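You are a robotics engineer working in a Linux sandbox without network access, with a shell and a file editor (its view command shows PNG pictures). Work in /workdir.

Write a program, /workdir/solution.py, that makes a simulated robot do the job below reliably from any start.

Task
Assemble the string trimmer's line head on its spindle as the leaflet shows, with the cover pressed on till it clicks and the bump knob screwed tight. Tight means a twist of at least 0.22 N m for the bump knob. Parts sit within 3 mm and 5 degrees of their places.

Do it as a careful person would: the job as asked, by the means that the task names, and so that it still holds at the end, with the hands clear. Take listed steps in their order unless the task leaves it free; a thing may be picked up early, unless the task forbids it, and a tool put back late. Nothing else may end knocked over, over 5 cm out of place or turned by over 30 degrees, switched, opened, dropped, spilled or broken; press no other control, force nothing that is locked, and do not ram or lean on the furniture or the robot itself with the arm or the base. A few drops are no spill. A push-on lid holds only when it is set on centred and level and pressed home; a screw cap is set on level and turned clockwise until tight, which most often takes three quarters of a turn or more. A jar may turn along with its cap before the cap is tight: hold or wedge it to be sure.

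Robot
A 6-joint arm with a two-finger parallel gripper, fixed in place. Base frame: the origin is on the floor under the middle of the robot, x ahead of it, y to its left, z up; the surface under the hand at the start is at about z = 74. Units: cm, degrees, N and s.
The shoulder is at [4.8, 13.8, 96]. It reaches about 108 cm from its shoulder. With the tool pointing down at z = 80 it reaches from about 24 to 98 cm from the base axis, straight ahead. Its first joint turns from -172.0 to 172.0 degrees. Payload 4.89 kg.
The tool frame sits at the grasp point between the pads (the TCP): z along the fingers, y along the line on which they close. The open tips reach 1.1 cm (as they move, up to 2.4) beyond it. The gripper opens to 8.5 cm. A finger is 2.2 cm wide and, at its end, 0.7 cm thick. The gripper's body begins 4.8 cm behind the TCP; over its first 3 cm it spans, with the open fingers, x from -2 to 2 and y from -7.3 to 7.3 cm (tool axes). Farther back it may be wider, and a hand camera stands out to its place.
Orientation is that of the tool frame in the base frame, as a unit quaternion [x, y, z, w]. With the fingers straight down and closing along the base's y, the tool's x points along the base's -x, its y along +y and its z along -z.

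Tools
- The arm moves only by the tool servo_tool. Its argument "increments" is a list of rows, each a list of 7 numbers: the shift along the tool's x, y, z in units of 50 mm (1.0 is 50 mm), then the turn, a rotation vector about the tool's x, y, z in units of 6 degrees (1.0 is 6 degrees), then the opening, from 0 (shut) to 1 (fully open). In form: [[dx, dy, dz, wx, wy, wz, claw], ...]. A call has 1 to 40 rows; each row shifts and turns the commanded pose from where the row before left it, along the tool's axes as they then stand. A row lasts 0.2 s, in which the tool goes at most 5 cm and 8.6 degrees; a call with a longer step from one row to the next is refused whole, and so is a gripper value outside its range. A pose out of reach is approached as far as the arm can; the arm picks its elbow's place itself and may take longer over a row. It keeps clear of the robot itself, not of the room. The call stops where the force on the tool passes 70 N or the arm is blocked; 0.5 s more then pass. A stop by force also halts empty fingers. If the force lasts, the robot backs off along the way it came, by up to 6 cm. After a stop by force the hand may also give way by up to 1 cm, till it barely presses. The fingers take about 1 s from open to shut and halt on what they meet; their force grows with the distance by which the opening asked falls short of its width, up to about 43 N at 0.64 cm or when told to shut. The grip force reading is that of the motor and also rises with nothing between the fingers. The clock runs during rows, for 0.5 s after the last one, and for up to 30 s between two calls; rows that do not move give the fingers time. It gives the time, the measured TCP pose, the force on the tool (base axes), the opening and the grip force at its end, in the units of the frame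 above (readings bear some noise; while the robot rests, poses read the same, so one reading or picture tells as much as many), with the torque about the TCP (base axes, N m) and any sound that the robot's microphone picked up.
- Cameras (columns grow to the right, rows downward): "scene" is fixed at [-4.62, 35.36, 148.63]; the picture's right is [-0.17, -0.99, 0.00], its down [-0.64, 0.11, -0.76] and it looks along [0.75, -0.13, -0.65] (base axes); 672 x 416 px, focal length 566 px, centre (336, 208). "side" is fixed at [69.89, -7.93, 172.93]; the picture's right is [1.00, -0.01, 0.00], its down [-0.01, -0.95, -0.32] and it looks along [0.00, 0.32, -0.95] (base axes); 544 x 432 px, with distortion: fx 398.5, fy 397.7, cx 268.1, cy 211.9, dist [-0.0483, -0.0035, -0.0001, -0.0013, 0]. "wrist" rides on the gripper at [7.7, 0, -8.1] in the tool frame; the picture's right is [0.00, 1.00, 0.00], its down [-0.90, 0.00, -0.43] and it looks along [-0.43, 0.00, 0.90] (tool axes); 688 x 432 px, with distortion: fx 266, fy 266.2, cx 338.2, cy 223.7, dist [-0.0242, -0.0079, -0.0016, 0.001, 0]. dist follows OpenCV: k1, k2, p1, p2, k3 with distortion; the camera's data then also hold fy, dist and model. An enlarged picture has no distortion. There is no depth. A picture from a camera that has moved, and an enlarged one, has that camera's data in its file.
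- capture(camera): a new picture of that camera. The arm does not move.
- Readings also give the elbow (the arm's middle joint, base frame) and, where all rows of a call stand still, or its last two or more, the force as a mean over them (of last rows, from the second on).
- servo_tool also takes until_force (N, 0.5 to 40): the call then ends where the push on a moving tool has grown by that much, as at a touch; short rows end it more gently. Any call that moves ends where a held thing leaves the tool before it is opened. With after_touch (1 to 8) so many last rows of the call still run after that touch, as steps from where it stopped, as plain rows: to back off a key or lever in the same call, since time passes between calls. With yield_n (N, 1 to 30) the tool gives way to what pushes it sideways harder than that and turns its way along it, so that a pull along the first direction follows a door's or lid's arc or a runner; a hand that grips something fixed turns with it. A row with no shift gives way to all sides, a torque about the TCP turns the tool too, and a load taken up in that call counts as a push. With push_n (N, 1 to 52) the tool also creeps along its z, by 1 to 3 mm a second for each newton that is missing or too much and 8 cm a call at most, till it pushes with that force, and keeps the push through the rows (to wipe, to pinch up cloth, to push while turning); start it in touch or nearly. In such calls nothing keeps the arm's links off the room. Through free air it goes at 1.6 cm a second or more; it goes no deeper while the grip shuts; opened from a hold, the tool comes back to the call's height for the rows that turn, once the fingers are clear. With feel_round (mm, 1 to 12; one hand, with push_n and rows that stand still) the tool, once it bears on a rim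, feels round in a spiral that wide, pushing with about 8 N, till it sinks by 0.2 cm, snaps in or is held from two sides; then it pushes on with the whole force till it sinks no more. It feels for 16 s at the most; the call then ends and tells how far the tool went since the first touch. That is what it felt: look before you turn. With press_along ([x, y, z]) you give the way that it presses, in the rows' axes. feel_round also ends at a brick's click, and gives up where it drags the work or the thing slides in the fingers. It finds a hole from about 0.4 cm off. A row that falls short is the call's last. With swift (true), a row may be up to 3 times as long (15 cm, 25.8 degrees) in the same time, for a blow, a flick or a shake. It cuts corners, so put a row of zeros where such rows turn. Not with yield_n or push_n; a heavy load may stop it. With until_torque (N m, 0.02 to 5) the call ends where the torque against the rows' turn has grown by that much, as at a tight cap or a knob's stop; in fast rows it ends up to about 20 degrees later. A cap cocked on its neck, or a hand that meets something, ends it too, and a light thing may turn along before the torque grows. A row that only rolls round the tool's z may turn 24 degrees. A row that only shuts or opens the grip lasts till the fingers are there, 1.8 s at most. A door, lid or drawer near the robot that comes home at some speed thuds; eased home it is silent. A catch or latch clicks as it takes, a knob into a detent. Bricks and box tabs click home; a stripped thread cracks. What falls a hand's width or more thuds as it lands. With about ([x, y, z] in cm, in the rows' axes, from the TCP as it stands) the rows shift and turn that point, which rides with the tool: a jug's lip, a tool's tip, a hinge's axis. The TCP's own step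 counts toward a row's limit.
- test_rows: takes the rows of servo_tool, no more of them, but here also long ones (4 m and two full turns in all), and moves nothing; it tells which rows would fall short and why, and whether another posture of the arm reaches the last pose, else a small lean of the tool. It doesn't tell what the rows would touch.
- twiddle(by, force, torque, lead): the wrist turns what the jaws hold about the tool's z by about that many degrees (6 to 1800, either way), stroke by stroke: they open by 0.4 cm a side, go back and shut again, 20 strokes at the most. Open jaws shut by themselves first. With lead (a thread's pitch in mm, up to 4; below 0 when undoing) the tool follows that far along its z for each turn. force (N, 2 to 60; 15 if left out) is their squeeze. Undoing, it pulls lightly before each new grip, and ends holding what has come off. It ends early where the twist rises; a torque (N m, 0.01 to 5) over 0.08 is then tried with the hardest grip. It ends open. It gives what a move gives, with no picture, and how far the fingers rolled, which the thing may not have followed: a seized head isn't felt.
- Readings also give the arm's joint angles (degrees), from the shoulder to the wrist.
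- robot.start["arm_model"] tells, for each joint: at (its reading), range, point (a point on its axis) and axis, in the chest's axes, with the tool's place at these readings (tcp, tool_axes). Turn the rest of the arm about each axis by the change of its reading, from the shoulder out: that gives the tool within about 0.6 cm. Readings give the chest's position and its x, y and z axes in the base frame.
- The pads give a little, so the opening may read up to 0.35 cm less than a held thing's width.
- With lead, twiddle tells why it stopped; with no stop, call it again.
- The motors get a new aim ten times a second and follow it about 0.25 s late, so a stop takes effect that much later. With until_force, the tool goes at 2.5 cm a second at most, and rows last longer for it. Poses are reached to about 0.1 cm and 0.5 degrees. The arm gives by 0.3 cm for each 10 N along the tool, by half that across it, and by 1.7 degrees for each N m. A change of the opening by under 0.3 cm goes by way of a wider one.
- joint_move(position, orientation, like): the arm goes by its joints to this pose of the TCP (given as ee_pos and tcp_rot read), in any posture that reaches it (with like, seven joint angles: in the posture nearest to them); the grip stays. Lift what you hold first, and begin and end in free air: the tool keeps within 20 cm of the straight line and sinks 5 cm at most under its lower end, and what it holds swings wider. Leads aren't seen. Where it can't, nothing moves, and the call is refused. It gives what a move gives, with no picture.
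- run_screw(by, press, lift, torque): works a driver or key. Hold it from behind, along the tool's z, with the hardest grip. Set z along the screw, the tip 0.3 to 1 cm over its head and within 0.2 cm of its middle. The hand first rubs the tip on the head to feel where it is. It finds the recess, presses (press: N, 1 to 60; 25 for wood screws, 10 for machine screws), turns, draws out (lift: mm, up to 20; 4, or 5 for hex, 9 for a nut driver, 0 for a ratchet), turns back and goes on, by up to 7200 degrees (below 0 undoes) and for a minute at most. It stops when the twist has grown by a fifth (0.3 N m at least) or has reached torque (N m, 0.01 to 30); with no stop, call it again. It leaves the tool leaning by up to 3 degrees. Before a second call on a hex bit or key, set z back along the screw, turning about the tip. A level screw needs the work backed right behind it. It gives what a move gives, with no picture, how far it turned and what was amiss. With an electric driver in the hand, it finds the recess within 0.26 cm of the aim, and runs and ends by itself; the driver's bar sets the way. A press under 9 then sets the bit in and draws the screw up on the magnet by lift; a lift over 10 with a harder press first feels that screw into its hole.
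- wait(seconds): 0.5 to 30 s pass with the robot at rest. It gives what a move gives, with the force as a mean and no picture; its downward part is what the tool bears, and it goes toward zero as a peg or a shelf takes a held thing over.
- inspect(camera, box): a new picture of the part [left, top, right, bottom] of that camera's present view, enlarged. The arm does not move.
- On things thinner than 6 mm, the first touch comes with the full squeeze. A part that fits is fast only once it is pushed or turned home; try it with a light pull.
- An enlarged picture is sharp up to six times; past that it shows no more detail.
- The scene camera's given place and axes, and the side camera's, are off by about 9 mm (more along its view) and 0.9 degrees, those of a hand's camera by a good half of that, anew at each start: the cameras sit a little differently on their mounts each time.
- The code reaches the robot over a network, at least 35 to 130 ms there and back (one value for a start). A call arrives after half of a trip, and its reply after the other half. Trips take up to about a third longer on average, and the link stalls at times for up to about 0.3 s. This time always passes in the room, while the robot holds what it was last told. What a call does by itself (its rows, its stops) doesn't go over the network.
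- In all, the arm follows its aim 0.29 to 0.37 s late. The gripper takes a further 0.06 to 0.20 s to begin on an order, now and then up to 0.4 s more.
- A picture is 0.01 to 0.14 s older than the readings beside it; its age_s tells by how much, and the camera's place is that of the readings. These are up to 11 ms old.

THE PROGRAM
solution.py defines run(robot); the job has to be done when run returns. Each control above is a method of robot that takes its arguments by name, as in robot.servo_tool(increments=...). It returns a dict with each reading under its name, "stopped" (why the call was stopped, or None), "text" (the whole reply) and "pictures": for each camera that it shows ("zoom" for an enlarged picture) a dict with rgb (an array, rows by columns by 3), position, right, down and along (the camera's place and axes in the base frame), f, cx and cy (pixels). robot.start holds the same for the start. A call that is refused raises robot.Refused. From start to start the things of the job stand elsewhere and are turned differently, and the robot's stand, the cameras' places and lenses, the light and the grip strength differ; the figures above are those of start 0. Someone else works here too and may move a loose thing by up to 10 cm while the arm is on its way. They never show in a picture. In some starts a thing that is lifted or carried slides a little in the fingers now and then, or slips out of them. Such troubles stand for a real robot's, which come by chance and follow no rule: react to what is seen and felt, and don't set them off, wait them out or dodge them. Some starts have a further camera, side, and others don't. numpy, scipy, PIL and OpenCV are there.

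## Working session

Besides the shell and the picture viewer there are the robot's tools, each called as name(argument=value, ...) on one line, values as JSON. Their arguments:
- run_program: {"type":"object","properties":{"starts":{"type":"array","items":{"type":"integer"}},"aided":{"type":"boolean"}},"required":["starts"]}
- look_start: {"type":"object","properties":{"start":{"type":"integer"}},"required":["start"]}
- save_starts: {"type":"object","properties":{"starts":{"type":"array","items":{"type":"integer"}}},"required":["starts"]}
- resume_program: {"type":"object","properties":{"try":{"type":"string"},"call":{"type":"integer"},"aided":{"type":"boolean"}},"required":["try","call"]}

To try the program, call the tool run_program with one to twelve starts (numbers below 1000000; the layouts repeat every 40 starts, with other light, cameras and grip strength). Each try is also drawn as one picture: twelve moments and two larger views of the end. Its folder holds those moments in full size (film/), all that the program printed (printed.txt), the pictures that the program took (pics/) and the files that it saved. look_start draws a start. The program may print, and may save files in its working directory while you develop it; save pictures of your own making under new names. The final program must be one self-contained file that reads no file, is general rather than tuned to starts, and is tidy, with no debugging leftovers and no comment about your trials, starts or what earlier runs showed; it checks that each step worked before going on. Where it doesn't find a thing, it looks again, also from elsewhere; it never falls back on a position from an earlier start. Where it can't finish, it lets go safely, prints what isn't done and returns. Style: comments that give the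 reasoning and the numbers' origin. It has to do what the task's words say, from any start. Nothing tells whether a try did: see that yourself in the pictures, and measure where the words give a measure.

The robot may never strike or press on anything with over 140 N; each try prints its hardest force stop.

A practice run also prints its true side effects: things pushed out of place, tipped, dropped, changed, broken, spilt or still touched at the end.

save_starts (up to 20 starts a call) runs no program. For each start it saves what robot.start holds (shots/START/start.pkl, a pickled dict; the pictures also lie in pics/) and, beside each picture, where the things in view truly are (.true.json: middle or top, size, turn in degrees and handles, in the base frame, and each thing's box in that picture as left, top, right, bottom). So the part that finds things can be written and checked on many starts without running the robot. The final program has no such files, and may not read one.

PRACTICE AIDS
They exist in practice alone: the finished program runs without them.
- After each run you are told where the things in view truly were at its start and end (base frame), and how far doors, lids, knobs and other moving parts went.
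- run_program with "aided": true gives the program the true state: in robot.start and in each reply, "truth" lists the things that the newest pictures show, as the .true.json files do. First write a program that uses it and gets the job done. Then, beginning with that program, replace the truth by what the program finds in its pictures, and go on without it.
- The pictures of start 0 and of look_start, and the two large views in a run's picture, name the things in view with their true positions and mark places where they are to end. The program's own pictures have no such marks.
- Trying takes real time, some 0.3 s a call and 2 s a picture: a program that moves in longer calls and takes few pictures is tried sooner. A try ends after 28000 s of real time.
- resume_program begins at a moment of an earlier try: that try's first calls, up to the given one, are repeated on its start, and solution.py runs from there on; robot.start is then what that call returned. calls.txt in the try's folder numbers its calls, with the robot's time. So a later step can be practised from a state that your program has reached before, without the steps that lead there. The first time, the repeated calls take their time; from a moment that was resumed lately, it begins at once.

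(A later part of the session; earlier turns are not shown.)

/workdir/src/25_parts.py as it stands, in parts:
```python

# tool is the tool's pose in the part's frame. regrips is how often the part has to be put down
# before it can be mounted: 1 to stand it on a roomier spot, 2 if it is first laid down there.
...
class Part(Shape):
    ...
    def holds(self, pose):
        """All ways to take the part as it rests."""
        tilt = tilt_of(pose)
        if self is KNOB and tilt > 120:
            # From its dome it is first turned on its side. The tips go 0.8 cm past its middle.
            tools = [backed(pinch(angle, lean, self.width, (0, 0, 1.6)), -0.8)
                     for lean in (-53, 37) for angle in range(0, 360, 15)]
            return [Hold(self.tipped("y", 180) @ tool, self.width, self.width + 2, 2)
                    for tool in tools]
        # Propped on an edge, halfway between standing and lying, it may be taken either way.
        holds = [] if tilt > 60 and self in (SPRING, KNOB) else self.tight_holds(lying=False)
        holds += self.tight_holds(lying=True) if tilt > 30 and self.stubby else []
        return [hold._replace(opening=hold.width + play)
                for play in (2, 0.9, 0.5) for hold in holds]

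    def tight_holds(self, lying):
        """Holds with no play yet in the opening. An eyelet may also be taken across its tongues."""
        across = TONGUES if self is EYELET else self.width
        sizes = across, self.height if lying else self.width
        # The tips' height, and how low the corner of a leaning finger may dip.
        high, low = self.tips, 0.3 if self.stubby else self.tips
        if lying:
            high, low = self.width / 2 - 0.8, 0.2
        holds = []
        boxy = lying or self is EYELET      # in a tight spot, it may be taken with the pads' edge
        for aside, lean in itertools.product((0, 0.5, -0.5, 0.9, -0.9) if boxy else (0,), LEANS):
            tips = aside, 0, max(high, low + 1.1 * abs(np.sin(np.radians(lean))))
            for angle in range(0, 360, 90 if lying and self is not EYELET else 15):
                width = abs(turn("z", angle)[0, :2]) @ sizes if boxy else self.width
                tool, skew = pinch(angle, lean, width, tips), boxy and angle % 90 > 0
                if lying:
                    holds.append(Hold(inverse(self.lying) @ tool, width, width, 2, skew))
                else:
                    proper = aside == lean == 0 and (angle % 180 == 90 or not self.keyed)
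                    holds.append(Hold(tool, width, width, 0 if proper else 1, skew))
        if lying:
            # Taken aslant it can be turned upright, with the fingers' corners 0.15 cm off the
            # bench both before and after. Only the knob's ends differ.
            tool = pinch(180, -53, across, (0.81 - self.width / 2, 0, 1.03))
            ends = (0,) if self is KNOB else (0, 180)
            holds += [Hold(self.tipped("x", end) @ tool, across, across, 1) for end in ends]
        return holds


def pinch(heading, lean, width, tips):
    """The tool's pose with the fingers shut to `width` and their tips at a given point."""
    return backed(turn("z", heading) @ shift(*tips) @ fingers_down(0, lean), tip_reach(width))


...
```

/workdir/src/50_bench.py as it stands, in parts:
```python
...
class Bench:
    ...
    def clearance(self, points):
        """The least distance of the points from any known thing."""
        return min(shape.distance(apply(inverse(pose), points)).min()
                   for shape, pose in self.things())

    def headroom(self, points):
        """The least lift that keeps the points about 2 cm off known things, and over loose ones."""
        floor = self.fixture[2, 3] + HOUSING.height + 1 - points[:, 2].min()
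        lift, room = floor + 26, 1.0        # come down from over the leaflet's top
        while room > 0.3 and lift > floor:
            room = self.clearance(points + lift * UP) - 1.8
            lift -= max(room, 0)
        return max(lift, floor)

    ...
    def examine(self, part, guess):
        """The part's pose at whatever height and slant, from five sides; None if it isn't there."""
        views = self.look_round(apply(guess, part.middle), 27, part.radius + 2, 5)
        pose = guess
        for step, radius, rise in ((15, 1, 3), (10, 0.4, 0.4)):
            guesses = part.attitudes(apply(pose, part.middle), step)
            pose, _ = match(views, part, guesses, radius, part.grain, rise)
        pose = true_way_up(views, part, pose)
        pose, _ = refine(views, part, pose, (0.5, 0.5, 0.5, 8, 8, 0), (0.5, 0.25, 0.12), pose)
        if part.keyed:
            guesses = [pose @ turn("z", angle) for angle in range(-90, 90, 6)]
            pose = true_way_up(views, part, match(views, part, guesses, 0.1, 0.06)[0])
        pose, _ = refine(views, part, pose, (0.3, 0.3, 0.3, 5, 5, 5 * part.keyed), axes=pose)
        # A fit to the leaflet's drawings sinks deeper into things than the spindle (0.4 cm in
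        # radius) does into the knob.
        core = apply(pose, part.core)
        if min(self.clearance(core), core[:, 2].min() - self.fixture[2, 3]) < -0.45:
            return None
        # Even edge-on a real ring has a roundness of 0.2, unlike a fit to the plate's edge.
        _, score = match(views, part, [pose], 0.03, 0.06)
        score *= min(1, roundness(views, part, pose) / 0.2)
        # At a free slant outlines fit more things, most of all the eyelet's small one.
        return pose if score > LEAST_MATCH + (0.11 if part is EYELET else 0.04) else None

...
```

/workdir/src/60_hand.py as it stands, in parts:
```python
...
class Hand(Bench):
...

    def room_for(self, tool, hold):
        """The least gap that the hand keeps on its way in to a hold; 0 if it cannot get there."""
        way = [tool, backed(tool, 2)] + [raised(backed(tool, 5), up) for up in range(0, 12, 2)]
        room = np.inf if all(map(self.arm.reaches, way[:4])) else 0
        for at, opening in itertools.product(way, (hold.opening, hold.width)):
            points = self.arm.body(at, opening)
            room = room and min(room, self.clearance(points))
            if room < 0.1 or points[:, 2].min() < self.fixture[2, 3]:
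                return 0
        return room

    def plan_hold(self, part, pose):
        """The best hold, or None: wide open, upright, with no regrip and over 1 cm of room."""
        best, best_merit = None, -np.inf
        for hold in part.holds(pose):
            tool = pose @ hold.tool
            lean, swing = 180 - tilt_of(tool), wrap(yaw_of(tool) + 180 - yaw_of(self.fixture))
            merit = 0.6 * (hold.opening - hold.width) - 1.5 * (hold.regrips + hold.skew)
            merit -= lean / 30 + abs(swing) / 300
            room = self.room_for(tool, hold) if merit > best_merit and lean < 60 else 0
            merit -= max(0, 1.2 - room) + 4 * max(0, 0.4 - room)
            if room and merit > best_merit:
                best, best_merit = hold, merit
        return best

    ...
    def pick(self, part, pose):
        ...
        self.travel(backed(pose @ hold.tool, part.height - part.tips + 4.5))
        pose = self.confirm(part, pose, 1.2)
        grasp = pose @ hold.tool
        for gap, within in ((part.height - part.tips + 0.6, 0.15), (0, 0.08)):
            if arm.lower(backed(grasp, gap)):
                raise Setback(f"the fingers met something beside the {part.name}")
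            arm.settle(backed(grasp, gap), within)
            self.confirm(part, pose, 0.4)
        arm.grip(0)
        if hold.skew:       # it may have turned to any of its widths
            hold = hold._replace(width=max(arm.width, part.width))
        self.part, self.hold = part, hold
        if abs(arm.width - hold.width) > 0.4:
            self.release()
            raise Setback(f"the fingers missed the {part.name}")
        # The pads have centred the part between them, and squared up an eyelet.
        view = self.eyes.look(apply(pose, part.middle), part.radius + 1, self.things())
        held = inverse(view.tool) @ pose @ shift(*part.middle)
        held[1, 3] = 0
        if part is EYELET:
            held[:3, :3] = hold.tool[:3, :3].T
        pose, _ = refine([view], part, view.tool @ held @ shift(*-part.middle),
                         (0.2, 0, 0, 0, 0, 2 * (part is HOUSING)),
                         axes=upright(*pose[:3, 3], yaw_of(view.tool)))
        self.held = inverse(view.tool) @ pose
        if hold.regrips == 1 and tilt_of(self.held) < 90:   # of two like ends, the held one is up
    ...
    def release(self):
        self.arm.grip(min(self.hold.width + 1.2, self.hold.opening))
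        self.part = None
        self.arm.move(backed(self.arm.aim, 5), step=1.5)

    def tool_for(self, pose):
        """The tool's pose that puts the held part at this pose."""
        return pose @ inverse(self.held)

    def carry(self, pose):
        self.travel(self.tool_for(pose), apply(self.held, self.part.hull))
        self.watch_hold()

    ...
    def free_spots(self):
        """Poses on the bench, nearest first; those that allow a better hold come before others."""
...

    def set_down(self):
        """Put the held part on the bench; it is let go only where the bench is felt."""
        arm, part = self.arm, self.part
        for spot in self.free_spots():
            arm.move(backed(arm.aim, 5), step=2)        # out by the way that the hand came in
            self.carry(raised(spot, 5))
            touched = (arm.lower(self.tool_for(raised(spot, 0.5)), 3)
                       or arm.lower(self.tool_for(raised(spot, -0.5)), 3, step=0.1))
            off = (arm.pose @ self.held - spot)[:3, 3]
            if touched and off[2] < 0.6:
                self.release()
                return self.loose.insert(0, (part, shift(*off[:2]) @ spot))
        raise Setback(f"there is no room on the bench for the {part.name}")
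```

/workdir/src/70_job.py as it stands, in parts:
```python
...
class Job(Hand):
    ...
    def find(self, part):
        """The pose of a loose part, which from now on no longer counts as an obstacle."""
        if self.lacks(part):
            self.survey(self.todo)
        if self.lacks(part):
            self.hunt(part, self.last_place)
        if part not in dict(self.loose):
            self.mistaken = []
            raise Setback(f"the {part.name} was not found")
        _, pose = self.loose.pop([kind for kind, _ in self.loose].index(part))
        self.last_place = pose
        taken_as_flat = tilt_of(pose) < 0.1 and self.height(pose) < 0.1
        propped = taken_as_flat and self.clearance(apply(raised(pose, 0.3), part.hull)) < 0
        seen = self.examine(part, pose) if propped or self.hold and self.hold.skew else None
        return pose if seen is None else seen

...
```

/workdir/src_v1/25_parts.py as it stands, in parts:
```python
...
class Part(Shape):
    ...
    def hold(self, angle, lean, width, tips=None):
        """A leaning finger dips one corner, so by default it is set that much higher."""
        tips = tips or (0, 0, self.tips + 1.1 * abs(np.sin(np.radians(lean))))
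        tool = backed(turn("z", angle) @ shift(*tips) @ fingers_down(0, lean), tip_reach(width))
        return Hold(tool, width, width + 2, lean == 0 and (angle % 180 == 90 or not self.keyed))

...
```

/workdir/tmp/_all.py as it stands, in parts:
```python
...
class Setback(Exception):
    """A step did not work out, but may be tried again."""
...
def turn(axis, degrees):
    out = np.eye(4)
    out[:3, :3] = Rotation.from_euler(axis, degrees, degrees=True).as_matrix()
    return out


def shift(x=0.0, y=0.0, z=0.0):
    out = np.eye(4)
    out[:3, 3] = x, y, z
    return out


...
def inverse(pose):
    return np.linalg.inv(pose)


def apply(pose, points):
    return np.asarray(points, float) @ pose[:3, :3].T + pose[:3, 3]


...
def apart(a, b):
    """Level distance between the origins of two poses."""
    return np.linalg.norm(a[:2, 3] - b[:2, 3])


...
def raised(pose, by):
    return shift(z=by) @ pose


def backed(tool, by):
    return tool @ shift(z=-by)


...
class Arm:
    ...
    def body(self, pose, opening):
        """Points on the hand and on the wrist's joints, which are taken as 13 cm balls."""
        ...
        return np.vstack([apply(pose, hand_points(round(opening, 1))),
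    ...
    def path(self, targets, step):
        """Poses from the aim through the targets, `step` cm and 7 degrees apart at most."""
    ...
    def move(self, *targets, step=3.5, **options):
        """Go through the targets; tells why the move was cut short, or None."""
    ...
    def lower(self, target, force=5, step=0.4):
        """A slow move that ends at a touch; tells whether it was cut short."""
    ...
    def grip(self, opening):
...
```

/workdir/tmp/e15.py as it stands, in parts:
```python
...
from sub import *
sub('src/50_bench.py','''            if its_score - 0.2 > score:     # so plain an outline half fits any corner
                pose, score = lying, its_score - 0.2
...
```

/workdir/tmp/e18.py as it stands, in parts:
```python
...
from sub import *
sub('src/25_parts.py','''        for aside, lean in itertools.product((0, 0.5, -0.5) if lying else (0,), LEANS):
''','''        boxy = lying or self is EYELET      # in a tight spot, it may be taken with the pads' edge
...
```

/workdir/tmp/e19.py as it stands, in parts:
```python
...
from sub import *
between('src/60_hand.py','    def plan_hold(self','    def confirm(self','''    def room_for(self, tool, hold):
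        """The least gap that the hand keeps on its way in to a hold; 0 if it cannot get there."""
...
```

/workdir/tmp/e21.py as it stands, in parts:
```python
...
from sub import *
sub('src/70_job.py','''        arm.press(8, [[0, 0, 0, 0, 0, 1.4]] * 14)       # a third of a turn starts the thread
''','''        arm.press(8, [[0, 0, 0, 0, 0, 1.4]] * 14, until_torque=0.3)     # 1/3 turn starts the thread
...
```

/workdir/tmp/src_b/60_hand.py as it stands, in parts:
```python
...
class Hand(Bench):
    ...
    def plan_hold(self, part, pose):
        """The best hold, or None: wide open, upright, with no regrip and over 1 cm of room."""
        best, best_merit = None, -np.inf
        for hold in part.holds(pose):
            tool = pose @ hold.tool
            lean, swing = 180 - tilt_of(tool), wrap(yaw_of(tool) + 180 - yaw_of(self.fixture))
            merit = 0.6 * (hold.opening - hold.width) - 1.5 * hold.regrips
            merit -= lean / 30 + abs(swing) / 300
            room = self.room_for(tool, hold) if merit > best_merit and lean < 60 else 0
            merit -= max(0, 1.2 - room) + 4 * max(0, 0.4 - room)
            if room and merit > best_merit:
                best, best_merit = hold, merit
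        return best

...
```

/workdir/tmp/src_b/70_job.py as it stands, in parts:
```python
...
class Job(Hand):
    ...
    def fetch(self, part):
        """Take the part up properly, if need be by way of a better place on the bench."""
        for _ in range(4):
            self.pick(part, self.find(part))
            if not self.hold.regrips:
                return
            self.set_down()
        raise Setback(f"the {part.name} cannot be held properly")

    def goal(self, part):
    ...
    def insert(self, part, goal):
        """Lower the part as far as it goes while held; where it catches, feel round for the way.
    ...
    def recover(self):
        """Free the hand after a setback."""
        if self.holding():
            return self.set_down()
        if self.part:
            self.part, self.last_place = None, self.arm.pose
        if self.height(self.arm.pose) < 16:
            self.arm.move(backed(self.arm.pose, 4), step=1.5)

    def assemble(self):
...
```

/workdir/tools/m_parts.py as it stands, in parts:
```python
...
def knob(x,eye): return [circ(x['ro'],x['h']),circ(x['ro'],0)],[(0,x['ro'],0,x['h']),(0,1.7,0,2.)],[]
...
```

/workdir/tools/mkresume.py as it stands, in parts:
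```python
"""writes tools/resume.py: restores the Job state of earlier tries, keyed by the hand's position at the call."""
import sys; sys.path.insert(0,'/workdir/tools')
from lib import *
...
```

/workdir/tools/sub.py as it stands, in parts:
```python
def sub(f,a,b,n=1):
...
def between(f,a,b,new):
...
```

```bash
cd /workdir; python - <<'E'
import sys; sys.path.insert(0,'/workdir/tools')
from sub import *
f='src/25_parts.py'
between(f,"# tool is the tool's pose","LEANS =",'''# tool is the tool's pose in the part's frame. regrips is how often the part has to be let go
# before it can be mounted: 1 to stand it on a roomier spot, 2 if it is first laid down there,
# 3 if even before that a pinch on two corners has to turn it square to the fingers.
Hold = collections.namedtuple("Hold", "tool width opening regrips")
''')
sub(f,"opening=hold.width + play","opening=hold.opening + play")
between(f,"                width = abs(turn(","        if lying:\n            # Taken aslant",'''                width = extent = abs(turn("z", angle)[0, :2]) @ sizes if boxy else self.width
                proper = aside == lean == 0 and (angle % 180 == 90 or not self.keyed)
                regrips = 2 if lying else 0 if proper else 1
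                if boxy and angle % 90:
                    width, regrips = min(sizes), 3
                holds.append(Hold(unrest @ pinch(angle, lean, width, tips), width, extent, regrips))
''')
sub(f,'''        holds = []
        boxy''','''        holds, bench = [], inverse(self.lying) if lying else np.eye(4)
        boxy''')
sub(f,"unrest @","bench @")
f='src/60_hand.py'
between(f,"    def room_for","    def plan_hold",'''    def room_for(self, part, tool, hold):
        """The least gap that the hand keeps on its way in to a hold; 0 if it cannot get there."""
        way = [tool, backed(tool, 2)] + [raised(backed(tool, 5), up) for up in range(0, 12, 2)]
        room = np.inf if all(map(self.arm.reaches, way[:4])) else 0
        for at, opening in itertools.product(way, (hold.opening, hold.width)):
            points = self.arm.body(at, opening)
            room = room and min(room, self.clearance(points))
            if room < 0.1 or points[:, 2].min() < self.fixture[2, 3]:
                return 0
        # The part has to come out by the same way.
        return 0 if any(self.sunk(part, at @ inverse(hold.tool)) for at in way[1:3]) else room

''')
sub(f,"self.room_for(tool, hold)","self.room_for(part, tool, hold)")
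sub(f,"- 1.5 * (hold.regrips + hold.skew)","- 1.5 * hold.regrips")
between(f,"        arm.grip(0)\n","        if abs(arm.width - hold.width)",'''        self.part, self.hold = part, hold
        if hold.regrips == 3:
            arm.grip(hold.width)
            self.release()
            return self.loose.insert(0, (part, pose))
        arm.grip(0)
''')
between(f,"    def set_down",None,'''    def set_down(self):
        """Put the held part on the bench; it is let go only where the bench is felt."""
        arm, part = self.arm, self.part
        felt = []       # (spot, how much too high the hand stopped there)
        for spot in self.free_spots():
            if any(apart(spot, at) < 2 * part.radius + 4 for at, _ in felt):
                continue
            arm.move(backed(arm.aim, 5), step=2)        # out by the way that the hand came in
            self.carry(raised(spot, 5))
            touched = (arm.lower(self.tool_for(raised(spot, 0.5)), 3)
                       or arm.lower(self.tool_for(raised(spot, -1.5)), 3, step=0.1))
            off = (arm.pose @ self.held - spot)[:3, 3]
            if touched and off[2] < 0.6:
                self.release()
                return self.loose.insert(0, (part, shift(*off[:2]) @ spot))
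            # As high at two spots: that is the bench, and the part has turned in the fingers.
            if touched and any(abs(off[2] - high) < 0.3 for _, high in felt):
                return self.release()       # it will have to be sought
            felt.append((spot, off[2]))
        raise Setback(f"there is no room on the bench for the {part.name}")
''')
f='src/50_bench.py'
between(f,"        # A fit to the leaflet's drawings","        # Even edge-on",'''        if self.sunk(part, pose):       # as a fit to the leaflet's drawings is
            return None
''')
sub(f,"    def headroom",'''    def sunk(self, part, pose):
        """Whether the part would be deeper in something than the M8 spindle is in the knob."""
        core = apply(pose, part.core)
        return min(self.clearance(core), core[:, 2].min() - self.fixture[2, 3]) < -0.45

    def headroom''')
f='src/70_job.py'
sub(f,'''        seen = self.examine(part, pose) if propped or self.hold and self.hold.skew else None
''','''        just_turned = self.hold and self.hold.regrips == 3
        seen = self.examine(part, pose) if propped or just_turned else None
''')
sub(f,'''        for _ in range(4):
            self.pick''','''        for _ in range(6):
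            self.pick''')
sub(f,'''                return
            self.set_down()
        raise''','''                return
            if self.part:
                self.set_down()
                self.last_place = self.arm.pose
        raise''')
E
sed -n 36,85p src/25_parts.py; awk 'length>100{print FILENAME": "FNR}' src/*.py; python tools/t_hold.py; python tools/mkresume.py 053_start244:126 053_start246:102 049_start226:120 053_start247:133; python build.py devwrap resume
```

```text
        place = shift(*middle - self.middle)
        return [pose @ self.tipped(axis, tilt) for axis in ("yx" if self is EYELET else "y")
                for tilt in range(0, 91, step) for pose in fan(place, 180 - step / 2, step)]

    def holds(self, pose):
        """All ways to take the part as it rests."""
        tilt = tilt_of(pose)
        if self is KNOB and tilt > 120:
            # From its dome it is first turned on its side. The tips go 0.8 cm past its middle.
            tools = [backed(pinch(angle, lean, self.width, (0, 0, 1.6)), -0.8)
                     for lean in (-53, 37) for angle in range(0, 360, 15)]
            return [Hold(self.tipped("y", 180) @ tool, self.width, self.width + 2, 2)
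                    for tool in tools]
        # Propped on an edge, halfway between standing and lying, it may be taken either way.
        holds = [] if tilt > 60 and self in (SPRING, KNOB) else self.tight_holds(lying=False)
        holds += self.tight_holds(lying=True) if tilt > 30 and self.stubby else []
        return [hold._replace(opening=hold.opening + play)
                for play in (2, 0.9, 0.5) for hold in holds]

    def tight_holds(self, lying):
        """Holds with no play yet in the opening. An eyelet may also be taken across its tongues."""
        across = TONGUES if self is EYELET else self.width
        sizes = across, self.height if lying else self.width
        # The tips' height, and how low the corner of a leaning finger may dip.
        high, low = self.tips, 0.3 if self.stubby else self.tips
        if lying:
            high, low = self.width / 2 - 0.8, 0.2
        holds, bench = [], inverse(self.lying) if lying else np.eye(4)
        boxy = lying or self is EYELET      # in a tight spot, it may be taken with the pads' edge
        for aside, lean in itertools.product((0, 0.5, -0.5, 0.9, -0.9) if boxy else (0,), LEANS):
            tips = aside, 0, max(high, low + 1.1 * abs(np.sin(np.radians(lean))))
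            for angle in range(0, 360, 90 if lying and self is not EYELET else 15):
                width = extent = abs(turn("z", angle)[0, :2]) @ sizes if boxy else self.width
                proper = aside == lean == 0 and (angle % 180 == 90 or not self.keyed)
                regrips = 2 if lying else 0 if proper else 1
                if boxy and angle % 90:
                    width, regrips = min(sizes), 3
                holds.append(Hold(bench @ pinch(angle, lean, width, tips), width, extent, regrips))
        if lying:
            # Taken aslant it can be turned upright, with the fingers' corners 0.15 cm off the
            # bench both before and after. Only the knob's ends differ.
            tool = pinch(180, -53, across, (0.81 - self.width / 2, 0, 1.03))
            ends = (0,) if self is KNOB else (0, 180)
            holds += [Hold(self.tipped("x", end) @ tool, across, across, 1) for end in ends]
        return holds


def pinch(heading, lean, width, tips):
    """The tool's pose with the fingers shut to `width` and their tips at a given point."""
    return backed(turn("z", heading) @ shift(*tips) @ fingers_down(0, lean), tip_reach(width))
case True
standing 6 12 7.05
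lying 7 12 8.07
0.8000000000000005 0 0.21
1684 lines
```

resume_program(try="053_start244", call=126)

```text
start 244: the program ran to its end; ended at 642 s after 227 calls; force stops 0; side effects: none; picture: runs/058_start244/film.png
truly, at the start (base frame, cm): line head housing middle [4.6, 69.7, 76.1], turned -167.0 degrees; line eyelet middle [25.4, 80.8, 75.0], turned 54.0 degrees; line eyelet middle [1.0, 52.1, 75.0], turned 13.0 degrees; feed spring middle [21.0, 75.7, 74.7], turned -109.0 degrees; wound line spool middle [73.8, 61.8, 76.0], turned 129.0 degrees; spool cover middle [63.4, 78.3, 75.0], turned 45.0 degrees; bump knob middle [32.3, 59.2, 75.1], turned 139.0 degrees; throttle cable guide middle [-6.4, 62.1, 74.9], turned 5.0 degrees; stop switch middle [-14.2, 63.4, 74.9], turned -30.0 degrees; vibration damper middle [-7.5, 70.5, 74.9], turned 0.0 degrees
truly, at the end (base frame, cm): line head housing middle [39.1, 68.0, 81.1], turned 180.0 degrees; line eyelet middle [34.1, 68.0, 81.2], turned 0.0 degrees; line eyelet middle [44.1, 67.9, 81.2], turned 0.0 degrees; feed spring middle [39.1, 68.0, 80.1], turned -75.0 degrees; wound line spool middle [73.8, 61.8, 76.0], turned 129.0 degrees; spool cover middle [63.4, 78.3, 75.0], turned 45.0 degrees; bump knob middle [32.3, 59.2, 75.1], turned 139.0 degrees
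truly, parts that move: left bar clamp release button slides from 0 (shut) to 5 (open) mm: -0 at the start, -0 to -0 on the way, -0 at the end; left bar clamp sliding jaw slides from 200 (shut) to -100 (open) mm: -0 at the start, -0 to -0 on the way, -0 at the end
[167] examine spring [-0.9  2.6  7.1] t90 -> [-0.8  2.6  7.1] t92 [0.55, 0.56, 0.94, 0.8, 0.64]
[225] The line head is assembled, with the cover latched and the knob tight.
[226] cpu 100.2 calls 227 time 641.5
```

resume_program(try="053_start247", call=133)

```text
start 247: the program ran to its end; ended at 888 s after 341 calls; force stops 0; side effects: none; picture: runs/059_start247/film.png
truly, at the start (base frame, cm): line head housing middle [59.0, 27.8, 76.1], turned -87.0 degrees; line eyelet middle [50.5, 39.6, 75.0], turned -109.0 degrees; line eyelet middle [46.5, 51.7, 75.0], turned 50.0 degrees; feed spring middle [76.5, 41.7, 74.7], turned -141.0 degrees; wound line spool middle [87.7, -2.5, 76.0], turned -44.0 degrees; spool cover middle [86.5, 15.0, 75.0], turned -143.0 degrees; bump knob middle [76.2, 8.0, 75.1], turned -9.0 degrees; throttle cable guide middle [39.3, 55.5, 74.9], turned -40.0 degrees; vibration damper middle [44.5, 62.2, 74.9], turned -45.0 degrees; stop switch middle [34.7, 62.0, 74.9], turned -75.0 degrees; vibration damper middle [39.6, 67.2, 74.9], turned -45.0 degrees; handle thumb screw middle [51.7, 68.5, 76.3], turned -45.0 degrees; handle thumb screw middle [47.2, 73.0, 76.3], turned -45.0 degrees; screw block middle [49.5, 70.7, 75.3], turned -45.0 degrees
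truly, at the end (base frame, cm): line head housing middle [75.7, 27.6, 81.1], turned -45.0 degrees; line eyelet middle [72.5, 27.2, 79.8], turned -111.0 degrees; line eyelet middle [72.1, 31.1, 81.2], turned 135.0 degrees; feed spring middle [76.5, 41.7, 74.7], turned -141.0 degrees; wound line spool middle [87.7, -2.5, 76.0], turned -44.0 degrees; spool cover middle [86.5, 15.0, 75.0], turned -143.0 degrees; bump knob middle [76.2, 8.0, 75.1], turned -9.0 degrees; leaflet middle [101.3, 42.5, 87.3], turned -59.0 degrees
[173] examine eyelet [-2.5  2.   5.7] t80 -> [-2.5  2.   5.7] t90 [0.74, 0.76, 0.95, 0.79, 0.85, 0.79]
[173] Trying again: the hand cannot get at the eyelet
[339] examine eyelet [-2.4  2.1  5.7] t80 -> [-2.5  2.   5.7] t90 [0.74, 0.73, 0.97, 0.81, 0.83, 0.78]
[339] Gave up: the hand cannot get at the eyelet. Not done: eyelet, spring, spool, cover, knob.
[340] cpu 317.0 calls 341 time 887.7
```

resume_program(try="049_start226", call=120)

```text
start 226: the program ran to its end; ended at 987 s after 383 calls; force stops 0; side effects: none; picture: runs/060_start226/film.png
truly, at the start (base frame, cm): line head housing middle [5.0, 66.2, 76.1], turned -15.0 degrees; line eyelet middle [17.6, 49.6, 75.0], turned -152.0 degrees; line eyelet middle [26.4, 62.9, 75.0], turned -4.0 degrees; feed spring middle [22.8, 75.9, 74.7], turned 110.0 degrees; wound line spool middle [72.4, 60.0, 76.0], turned -163.0 degrees; spool cover middle [48.1, 67.6, 75.0], turned 60.0 degrees; bump knob middle [46.0, 54.5, 75.1], turned 122.0 degrees
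truly, at the end (base frame, cm): line head housing middle [34.1, 58.0, 81.1], turned 0.0 degrees; line eyelet middle [29.0, 58.0, 81.2], turned 180.0 degrees; line eyelet middle [37.2, 57.3, 79.8], turned -48.0 degrees; feed spring middle [22.8, 75.9, 74.7], turned 110.0 degrees; wound line spool middle [72.4, 60.0, 76.0], turned -163.0 degrees; spool cover middle [48.1, 67.6, 75.0], turned 60.0 degrees; bump knob middle [46.0, 54.5, 75.1], turned 122.0 degrees
truly, parts that move: left bar clamp sliding jaw slides from 200 (shut) to -100 (open) mm: -0 at the start, -0 to -0 on the way, -0 at the end
[189] examine eyelet [-0.7 -3.1  5.9] t80 -> [-0.7 -3.1  5.7] t90 [0.69, 0.8, 0.96, 0.85, 0.82, 0.83]
[189] Trying again: the hand cannot get at the eyelet
[381] examine eyelet [-0.7 -3.1  6.1] t80 -> [-0.7 -3.1  5.7] t89 [0.66, 0.78, 0.96, 0.84, 0.81, 0.82]
[381] Gave up: the hand cannot get at the eyelet. Not done: eyelet, spring, spool, cover, knob.
[382] cpu 357.2 calls 383 time 986.7
```

resume_program(try="053_start246", call=102)

```text
start 246: the program ran to its end; ended at 1094 s after 416 calls; force stops 0; side effects: none; picture: runs/061_start246/film.png
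truly, at the start (base frame, cm): line head housing middle [-1.0, 72.1, 76.1], turned 1.0 degrees; line eyelet middle [20.1, 48.9, 75.0], turned -152.0 degrees; line eyelet middle [8.4, 59.7, 75.0], turned -159.0 degrees; feed spring middle [18.4, 70.7, 74.7], turned -135.0 degrees; wound line spool middle [61.3, 55.1, 76.0], turned 38.0 degrees; spool cover middle [43.9, 52.4, 75.0], turned -112.0 degrees; bump knob middle [48.3, 72.3, 75.1], turned -20.0 degrees
truly, at the end (base frame, cm): line head housing middle [29.0, 58.0, 81.1], turned -1.0 degrees; line eyelet middle [27.7, 60.4, 79.8], turned 15.0 degrees; line eyelet middle [24.0, 58.1, 81.2], turned 178.0 degrees; feed spring middle [18.4, 70.7, 74.7], turned -135.0 degrees; wound line spool middle [61.3, 55.1, 76.0], turned 38.0 degrees; spool cover middle [43.9, 52.4, 75.0], turned -112.0 degrees; bump knob middle [48.3, 72.3, 75.1], turned -20.0 degrees; leaflet middle [27.5, 92.0, 87.3], turned 1.0 degrees
[195] examine eyelet [2.3 1.1 5.7] t80 -> [2.3 1.2 5.8] t86 [0.71, 0.72, 0.97, 0.78, 0.84, 0.78]
[195] Trying again: the hand cannot get at the eyelet
[395] examine eyelet [2.3 1.2 5.7] t80 -> [2.3 1.2 5.8] t87 [0.73, 0.71, 0.97, 0.79, 0.86, 0.78]
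[414] examine eyelet [2.3 1.2 5.8] t87 -> [2.4 1.3 5.8] t87 [0.75, 0.75, 0.96, 0.8, 0.8, 0.79]
[414] Gave up: the hand cannot get at the eyelet. Not done: eyelet, spring, spool, cover, knob.
[415] cpu 395.7 calls 416 time 1093.9
```

```bash
cd /workdir && ls && ls src tools && wc -l src/*.py && cat build.py
```

```text
build.py
pics
runs
shots
solution.py
src
src_v1
start0
tmp
tools
src:
10_head.py
20_shapes.py
25_parts.py
30_view.py
35_find.py
40_arm.py
45_eyes.py
50_bench.py
60_hand.py
70_job.py

tools:
base.py
deaf.py
devwrap.py
dropper.py
ev.py
late.py
lib.py
m_fix.py
m_fix2.py
m_fix3.py
m_parts.py
m_step.py
m_tune.py
mid.py
mkresume.py
mont.py
moves.py
near.py
p_survey.py
resume.py
showlog.py
sub.py
summ.py
t1.py
t2.py
t22.py
t22b.py
t3.py
t47.py
t49.py
t53.py
t53b.py
t54.py
t_cam.py
t_cand.py
t_cnt.py
t_ex.py
t_ex2.py
t_false.py
t_far.py
t_hold.py
t_hunt.py
t_inhand.py
t_joint.py
t_leaf.py
t_match2.py
t_nat.py
t_parts.py
t_plate.py
t_prop.py
t_seat.py
t_sight.py
t_skew.py
t_slide.py
t_slip.py
vis.py
  125 src/10_head.py
  153 src/20_shapes.py
  145 src/25_parts.py
  183 src/30_view.py
  151 src/35_find.py
  132 src/40_arm.py
   69 src/45_eyes.py
  236 src/50_bench.py
  180 src/60_hand.py
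  180 src/70_job.py
 1554 total
import glob, sys
src='\n\n\n'.join(open(f).read().strip('\n') for f in sorted(glob.glob('/workdir/src/[0-9]*.py')))+'\n'
for extra in sys.argv[1:]:
    src+=open(f'/workdir/tools/{extra}.py').read()
open('/workdir/solution.py','w').write(src.rstrip()+'\n')
compile(src,'solution.py','exec'); print(len(src.splitlines()),'lines')
```

```bash
cd /workdir && cat src/10_head.py src/20_shapes.py src/25_parts.py
```

```text
"""Assemble the string trimmer's bump-feed line head on its spindle.

The leaflet's order is: housing (its two floor holes on the drive pins), two
eyelets (down the grooved slots), spring, spool, cover (pressed till it snaps)
and bump knob (screwed tight).

The fits leave about 0.6 mm of play, while the hand camera sits some 5 mm off
its given place. So the camera is first calibrated on the fixture. After that
each part is located by fitting a wire model to the edges in enlarged pictures:
on the bench, again in the fingers, and once more where it was put.

Units are cm, degrees, N and N m. A pose is a 4 x 4 matrix in the base frame.
The sizes of the parts were measured by such edge fits on close-up pictures.
"""
import collections
import contextlib
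import copy
import functools
import itertools

import cv2
import numpy as np
from scipy import ndimage
from scipy.optimize import least_squares
from scipy.spatial.transform import Rotation

BENCH_Z = 74.0      # as given; the calibration refines it
FULL_OPEN = 8.5
UP = np.array([0.0, 0.0, 1.0])


class Setback(Exception):
    """A step did not work out, but may be tried again."""


class Slipped(Setback):
    def __init__(self):
        super().__init__("the part slipped out of the fingers")


# ---------------------------------------------------------------- geometry

def turn(axis, degrees):
    out = np.eye(4)
    out[:3, :3] = Rotation.from_euler(axis, degrees, degrees=True).as_matrix()
    return out


def shift(x=0.0, y=0.0, z=0.0):
    out = np.eye(4)
    out[:3, 3] = x, y, z
    return out


def upright(x, y, z, yaw=0.0):
    return shift(x, y, z) @ turn("z", yaw)


def nudge(six):
    """The pose for a shift and a rotation vector (radians)."""
    out = shift(*six[:3])
    out[:3, :3] = Rotation.from_rotvec(six[3:6]).as_matrix()
    return out


def inverse(pose):
    return np.linalg.inv(pose)


def apply(pose, points):
    return np.asarray(points, float) @ pose[:3, :3].T + pose[:3, 3]


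def rotvec(pose):
    return Rotation.from_matrix(pose[:3, :3]).as_rotvec()


def yaw_of(pose):
    return np.degrees(np.arctan2(pose[1, 0], pose[0, 0]))


def tilt_of(pose):
    return np.degrees(np.arccos(np.clip(pose[2, 2], -1, 1)))


def apart(a, b):
    """Level distance between the origins of two poses."""
    return np.linalg.norm(a[:2, 3] - b[:2, 3])


def blend(a, b, share):
    out = a @ nudge(np.r_[0, 0, 0, share * rotvec(inverse(a) @ b)])
    out[:3, 3] += share * (b[:3, 3] - a[:3, 3])
    return out


def wrap(degrees):
    return (degrees + 180) % 360 - 180


def unit(vectors):
    return vectors / (np.linalg.norm(vectors, axis=-1, keepdims=True) + 1e-12)


def raised(pose, by):
    return shift(z=by) @ pose


def backed(tool, by):
    return tool @ shift(z=-by)


def swung(pose, degrees):
    """The pose turned about the vertical through its origin."""
    return upright(*pose[:3, 3], degrees) @ shift(*-pose[:3, 3]) @ pose


def fan(pose, limit, step):
    return [swung(pose, angle) for angle in np.arange(-limit, limit + step / 2, step)]


def fingers_down(heading, lean=0.0):
    """Tool orientation whose camera faces `heading`; a lean swings the fingers that way."""
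    return turn("z", heading) @ turn("y", 180 - lean)


# ------------------------------------------------------------------ shapes

def arc(radius, z, count, start=0.0, end=360.0, middle=(0.0, 0.0)):
    """Samples of a level circular edge, as rows of point and tangent."""
    a = np.radians(start + (end - start) * (np.arange(count) + 0.5) / count)
    return np.c_[middle[0] + radius * np.cos(a), middle[1] + radius * np.sin(a),
                 np.full(count, z), -np.sin(a), np.cos(a), np.zeros(count)]


def line(a, b, count):
    """Samples of a straight edge, as rows of point and tangent."""
    a, b = np.array(a, float), np.array(b, float)
    along = (np.arange(count)[:, None] + 1) / (count + 1)
    return np.c_[a + along * (b - a), np.tile(unit(b - a), (count, 1))]


class Shape:
    """A rigid thing: solids that hide and collide, and edges that show in pictures.

    rings are (inner radius, outer radius, low z, high z), boxes (low corner, high
    corner). barrels (radius, low z, high z, samples) and the dome (radius, z, rise)
    are curved faces, whose outline depends on the point of view.
    """

    def __init__(self, rings=(), boxes=(), edges=(), barrels=(), dome=None):
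        self.rings, self.boxes = list(rings), np.array(boxes, float).reshape(-1, 2, 3)
        self.edges, self.barrels, self.dome = list(edges), barrels, dome

    def outline(self, eye):
        """The edge samples that can be seen from `eye` (in the shape's frame)."""
        found = list(self.edges)
        bearing, distance = np.arctan2(eye[1], eye[0]), np.hypot(eye[0], eye[1])
        for radius, low, high, count in self.barrels:
            if distance > 1.3 * radius:
                for a in bearing + np.arccos(radius / distance) * np.array([1, -1]):
                    x, y = radius * np.cos(a), radius * np.sin(a)
                    found.append(line((x, y, low), (x, y, high), count))
        if self.dome:
            # A squashed sphere: take the outline on the unit sphere and squash it back.
            radius, z, rise = self.dome
            size = np.array([radius, radius, rise])
            seen_from = (eye - z * UP) / size
            near = 1 / np.linalg.norm(seen_from)
            facing = Rotation.align_vectors([seen_from * near], [UP])[0]
            rim = arc(np.sqrt(1 - near ** 2), near, 48)
            rim = np.c_[facing.apply(rim[:, :3]) * size + z * UP, facing.apply(rim[:, 3:]) * size]
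            found.append(rim[rim[:, 2] > z + 0.25 * rise])
        found = np.vstack(found)
        return found[~self.hides(found[:, :3], eye)]

    def hides(self, points, eye, grown=-0.04):
        """Whether the solids cut the sight lines; shrunk a hair, so as to spare own edges."""
        ray = eye - points + 1e-9
        hidden = np.zeros(len(points), bool)
        for low, high in self.boxes:
            a, b = (low - grown - points) / ray, (high + grown - points) / ray
            enter, leave = np.minimum(a, b).max(1), np.maximum(a, b).min(1)
            hidden |= np.maximum(enter, 0) < np.minimum(leave, 1)
        closest = -(points[:, :2] * ray[:, :2]).sum(1) / (ray[:, :2] ** 2).sum(1)
        for inner, outer, low, high in self.rings:
            a, b = ((z - points[:, 2]) / ray[:, 2] for z in (low - grown, high + grown))
            enter, leave = np.maximum(np.minimum(a, b), 0), np.minimum(np.maximum(a, b), 1)
            first, last, least = (np.linalg.norm((points + t[:, None] * ray)[:, :2], axis=1)
                                  for t in (enter, leave, np.clip(closest, enter, leave)))
            hidden |= ((enter < leave) & (least < outer + grown)
                       & (np.maximum(first, last) > inner - grown))
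        return hidden

    def distance(self, points):
        """How far each point is from the solids (below 0 inside)."""
        radial = np.c_[np.linalg.norm(points[:, :2], axis=1), points[:, 2]]
        beyond = [np.maximum(low - points, points - high) for low, high in self.boxes]
        beyond += [np.maximum((inner or -outer, low) - radial, radial - (outer, high))
                   for inner, outer, low, high in self.rings]
        return np.min([np.linalg.norm(np.maximum(d, 0), axis=1) + np.minimum(d.max(1), 0)
                       for d in beyond], axis=0)


SIDES = (1, -1)
CORNERS = [(s, t) for s in SIDES for t in SIDES]

# The fixture's frame lies on the bench under the spindle. x runs along the plate
# towards the clamp and the leaflet; the two drive pins lie on that axis.
DISC_Z, SPINDLE_Z = 5.0, 10.9
PLATE_FRONT, PLATE_BACK, PLATE_SIDE, PLATE_Z = -5.5, 15.0, 7.0, 0.65


class Fixture(Shape):
    def __init__(self):
        super().__init__(
            rings=[(0, 2.5, 0, 4.5), (0, 3.0, 4.5, DISC_Z), (0, 0.4, DISC_Z, SPINDLE_Z - 0.25)],
            boxes=[((PLATE_FRONT, -PLATE_SIDE, 0), (PLATE_BACK, PLATE_SIDE, PLATE_Z)),
                   ((2, -1.7, 0), (9, 1.7, 4.0)), ((8.8, -3.3, 0), (12.3, 3.3, 4.4)),
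                   ((12, -1.3, 0), (14.8, 1.3, 3.7))],
            edges=[arc(0.3, SPINDLE_Z, 12)], barrels=[(0.4, DISC_Z + 0.3, 9.3, 12)])

    def outline(self, eye):
        """Of a thin side's two edges only the one against the background is sharp."""
        found = []
        for x, facing in ((PLATE_FRONT, eye[0] < PLATE_FRONT), (PLATE_BACK, eye[0] > PLATE_BACK)):
            z = 0 if facing else PLATE_Z
            found.append(line((x, -PLATE_SIDE, z), (x, PLATE_SIDE, z), 20))
        for side in SIDES:
            y, z = side * PLATE_SIDE, 0 if side * eye[1] > PLATE_SIDE else PLATE_Z
            found.append(line((PLATE_FRONT, y, z), (PLATE_BACK, y, z), 28))
        screws = [(0.35, 0.95, 6, (x, side * 5.8)) for x in (-4.3, 13.8) for side in SIDES]
        for radius, z, count, middle in screws + [(3.0, DISC_Z, 50, (0, 0))]:
            to_eye = eye[:2] - middle
            bearing = np.degrees(np.arctan2(to_eye[1], to_eye[0]))
            near = np.degrees(np.arccos(min(1, radius / np.linalg.norm(to_eye))))
            found.append(arc(radius, z, count, bearing + near, bearing + 360 - near, middle))
        found = np.vstack(found)
        return np.vstack([found[~self.hides(found[:, :3], eye)], super().outline(eye)])


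FIXTURE = Fixture()

# The leaflet is an A3 card leaning back on a foot; its frame leans with it.
LEAFLET_LEAN = 28
LEAFLET = Shape(boxes=[((0, -21, 0), (16.5, 21, 30))],
                edges=[line((0, -21, 0), (0, 21, 0), 40)]
                + [line((0, s * 21, 0), (0, s * 21, 30), 30) for s in SIDES])


def tip_reach(opening):
    """How far the tips reach beyond the TCP: they swing on 5.75 cm links (1.1 to 2.4 cm)."""
    return np.sqrt(5.75 ** 2 - (opening / 2 - 0.55) ** 2) - 3.32


def hand_shape(opening):
    """Boxes round the pads, finger backs, knuckles, links and body (tool frame)."""
    y, tip = opening / 2, tip_reach(opening)
    half = [((-1.1, y, tip - 3.8), (1.1, y + 0.75, tip)),
            ((-0.8, y + 0.7, tip - 4.5), (0.8, y + 1.45, tip - 0.8)),
            ((-1.95, y + 0.1, tip - 5.8), (1.95, y + 1.5, tip - 3.8)),
            ((-1.4, y + 1.5, tip - 5.8), (1.4, y + 3.2, tip - 4.4)),
            ((-1.95, min(y + 0.1, 1.9), -4.8), (1.95, min(y + 4.0, 7.4), tip - 5.8))]
    mirrored = [((a[0], -b[1], a[2]), (b[0], -a[1], b[2])) for a, b in half]
    return Shape(boxes=half + mirrored + [((-2, -7.3, -9.5), (2, 7.3, -4.8)),
                                          ((-4, -4, -20), (4, 4, -7.8))])


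@functools.lru_cache(64)
def hand_points(opening):
    """Points on the faces of the hand and its camera, closest together on the fingers."""
    points = []
    for low, high in np.array([*hand_shape(opening).boxes, [(4, -2.4, -13), (10.8, 2.4, -7.1)]]):
        spacing = 0.7 if high[2] > -4.5 else 1.3
        axes = [np.linspace(a, b, int((b - a) / spacing) + 2) for a, b in zip(low, high)]
        grid = np.stack(np.meshgrid(*axes), -1).reshape(-1, 3)
        points.append(grid[((grid == low) | (grid == high)).any(1)])
    return np.vstack(points)

# tool is the tool's pose in the part's frame. regrips is how often the part has to be let go
# before it can be mounted: 1 to stand it on a roomier spot, 2 if it is first laid down there,
# 3 if even before that a pinch on two corners has to turn it square to the fingers.
Hold = collections.namedtuple("Hold", "tool width opening regrips")
LEANS = (0, 9, -9, 17, -17, 24, -24, 32, -32, -45)      # further forward, the camera dips too low


class Part(Shape):
    """A loose part, with its origin in the middle of its foot.

    The fingers close on `width` with their tips `tips` above the foot. A keyed part is held
    across its x axis. Its foot meets the head at `entry` above the bench and ends at `seat`.
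    """

    def __init__(self, name, radius, height, width, tips, entry, seat, keyed=False, **shape):
        super().__init__(**shape)
        self.name, self.radius, self.height, self.keyed = name, radius, height, keyed
        self.width, self.tips, self.entry, self.seat = width, tips, entry, seat
        self.middle = np.array([0, 0, height / 2])
        self.hull = np.vstack([arc(r, z, int(8 * r) + 4) for z in (0, height)
                               for r in np.arange(radius, 0, -1.0)])[:, :3]
        grid = np.mgrid[-1:1:24j, -1:1:24j, 0:1:6j].reshape(3, -1).T * (radius, radius, height)
        self.core = grid[self.distance(grid) < 0]
        self.grain = 0.04 * (radius + 1)    # for rough searches, where the slant is a guess
        # A stubby part can also rest on its side, which is taken to be with its x axis down.
        self.stubby = radius < 3
        self.lying = shift(z=(width - height) / 2) @ self.tipped("y", 90)

    def tipped(self, axis, degrees):
        """A turn about the part's middle."""
        return shift(*self.middle) @ turn(axis, degrees) @ shift(*-self.middle)

    def attitudes(self, middle, step):
        """Poses round a point, from upright to lying, about `step` degrees apart."""
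        place = shift(*middle - self.middle)
        return [pose @ self.tipped(axis, tilt) for axis in ("yx" if self is EYELET else "y")
                for tilt in range(0, 91, step) for pose in fan(place, 180 - step / 2, step)]

    def holds(self, pose):
        """All ways to take the part as it rests."""
        tilt = tilt_of(pose)
        if self is KNOB and tilt > 120:
            # From its dome it is first turned on its side. The tips go 0.8 cm past its middle.
            tools = [backed(pinch(angle, lean, self.width, (0, 0, 1.6)), -0.8)
                     for lean in (-53, 37) for angle in range(0, 360, 15)]
            return [Hold(self.tipped("y", 180) @ tool, self.width, self.width + 2, 2)
                    for tool in tools]
        # Propped on an edge, halfway between standing and lying, it may be taken either way.
        holds = [] if tilt > 60 and self in (SPRING, KNOB) else self.tight_holds(lying=False)
        holds += self.tight_holds(lying=True) if tilt > 30 and self.stubby else []
        return [hold._replace(opening=hold.opening + play)
                for play in (2, 0.9, 0.5) for hold in holds]

    def tight_holds(self, lying):
        """Holds with no play yet in the opening. An eyelet may also be taken across its tongues."""
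        across = TONGUES if self is EYELET else self.width
        sizes = across, self.height if lying else self.width
        # The tips' height, and how low the corner of a leaning finger may dip.
        high, low = self.tips, 0.3 if self.stubby else self.tips
        if lying:
            high, low = self.width / 2 - 0.8, 0.2
        holds, bench = [], inverse(self.lying) if lying else np.eye(4)
        boxy = lying or self is EYELET      # in a tight spot, it may be taken with the pads' edge
        for aside, lean in itertools.product((0, 0.5, -0.5, 0.9, -0.9) if boxy else (0,), LEANS):
            tips = aside, 0, max(high, low + 1.1 * abs(np.sin(np.radians(lean))))
            for angle in range(0, 360, 90 if lying and self is not EYELET else 15):
                width = extent = abs(turn("z", angle)[0, :2]) @ sizes if boxy else self.width
                proper = aside == lean == 0 and (angle % 180 == 90 or not self.keyed)
                regrips = 2 if lying else 0 if proper else 1
                if boxy and angle % 90:
                    width, regrips = min(sizes), 3
                holds.append(Hold(bench @ pinch(angle, lean, width, tips), width, extent, regrips))
        if lying:
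            # Taken aslant it can be turned upright, with the fingers' corners 0.15 cm off the
            # bench both before and after. Only the knob's ends differ.
            tool = pinch(180, -53, across, (0.81 - self.width / 2, 0, 1.03))
            ends = (0,) if self is KNOB else (0, 180)
            holds += [Hold(self.tipped("x", end) @ tool, across, across, 1) for end in ends]
        return holds


def pinch(heading, lean, width, tips):
    """The tool's pose with the fingers shut to `width` and their tips at a given point."""
    return backed(turn("z", heading) @ shift(*tips) @ fingers_down(0, lean), tip_reach(width))


SLOT_RADIUS, RIM_Z = 5.0, 3.16      # the slots lie on the housing's x axis, the pin holes on y
TONGUES = 2.2                       # an eyelet's width across its tongues

HOUSING = Part(
    "housing", radius=5.4, height=4.2, width=2.4, tips=1.7, entry=SPINDLE_Z, seat=DISC_Z,
    keyed=True,
    rings=[(4.6, 5.4, 0, RIM_Z), (0.45, 4.7, 0, 0.4), (0.45, 1.2, 0, 4.03), (0.45, 1.04, 0, 4.19)],
    edges=[arc(r, RIM_Z, 32, a, a + 152) for r in (4.6, 5.4) for a in (14, 194)]
    + [arc(r, 1.2, 6, a, a + 16) for r in (4.6, 5.4) for a in (-8, 172)]
    + [line((s * 4.52, t * 0.86, RIM_Z), (s * 4.8, t * 0.86, RIM_Z), 4) for s, t in CORNERS]
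    + [line((s * x, t * 0.86, 1.2), (s * x, t * 0.86, RIM_Z), 6)
       for s, t in CORNERS for x in (4.52, 5.33)]
    + [arc(0.36, 0.4, 20, middle=(0, s * 2.4)) for s in SIDES]
    + [arc(1.04, 4.19, 20), arc(1.2, 4.03, 20), arc(0.45, 4.12, 16)],
    barrels=[(1.2, 1.0, 3.8, 6), (5.4, 0.5, RIM_Z, 4)])

EYELET = Part(
    "eyelet", radius=1.15, height=2.0, width=0.8, tips=1.1, entry=8.2, seat=6.2, keyed=True,
    boxes=[((-0.4, -0.78, 0), (0.4, 0.78, 2)), ((-0.16, -1.08, 0), (0.16, 1.08, 2))],
    edges=[edge for z in (0.07, 1.97) for s in SIDES for edge in (
        line((s * 0.4, -0.8, z), (s * 0.4, 0.8, z), 14),
        line((-0.16, s * 1.08, z), (0.16, s * 1.08, z), 5))]
    + [edge for s, t in CORNERS for edge in (
        line((s * 0.16, t * 1.07, 0), (s * 0.16, t * 1.07, 2), 8),
        line((s * 0.4, t * 0.74, 0), (s * 0.4, t * 0.74, 2), 8))]
    + [edge for z in (0.07, 1.99) for s, t in CORNERS for edge in (
        line((s * 0.16, t * 0.8, z), (s * 0.16, t * 1.08, z), 4),
        line((s * 0.16, t * 0.78, z), (s * 0.4, t * 0.78, z), 3))])

# All that shows of an eyelet in its slot.
EYELET_TOP = Shape(edges=[edge for edge in EYELET.edges if edge[:, 2].min() > 1.9])

SPRING = Part(
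    "spring", radius=1.75, height=1.4, width=3.45, tips=0.3, entry=9.2, seat=5.4,
    rings=[(1.44, 1.7, 0, 1.33)],
    edges=[arc(r, z, 40) for r in (1.44, 1.7) for z in (0.08, 1.33)],
    barrels=[(1.7, 0.1, 1.3, 4)])

SPOOL = Part(
    "spool", radius=4.2, height=4.0, width=3.8, tips=2.5, entry=9.2, seat=5.8,
    rings=[(1.27, 4.2, 0, 0.2), (1.27, 3.7, 0, 2.1), (1.27, 4.2, 1.95, 2.1), (1.27, 1.9, 0, 3.85),
           (1.27, 1.75, 0, 4.0)],
    edges=[arc(4.2, 2.08, 64), arc(4.2, 0.19, 40), arc(1.9, 3.85, 32), arc(1.75, 4.0, 32),
           arc(1.27, 3.95, 32)],
    barrels=[(1.9, 2.2, 3.8, 5)])

COVER = Part(
    "cover", radius=5.85, height=2.0, width=5.05, tips=1.15, entry=9.2, seat=7.6,
    rings=[(2.05, 5.85, 0, 0.82), (2.05, 2.5, 0, 2.0)],
    edges=[arc(5.85, 0.82, 80), arc(5.85, 0.0, 64), arc(2.5, 2.0, 40), arc(2.05, 2.0, 40)])

KNOB = Part(
    "knob", radius=2.1, height=2.3, width=4.1, tips=0.3, entry=SPINDLE_Z, seat=9.8,
    rings=[(0, 2.03, 0, 1.4), (0, 1.6, 0, 1.9)],
    edges=[arc(2.05, 0.08, 60), arc(2.03, 1.4, 60)],
    barrels=[(2.04, 0, 1.4, 5)], dome=(1.98, 1.42, 0.85))

KNOB_HOLE = Shape(edges=[arc(0.46, 0, 60)])
```

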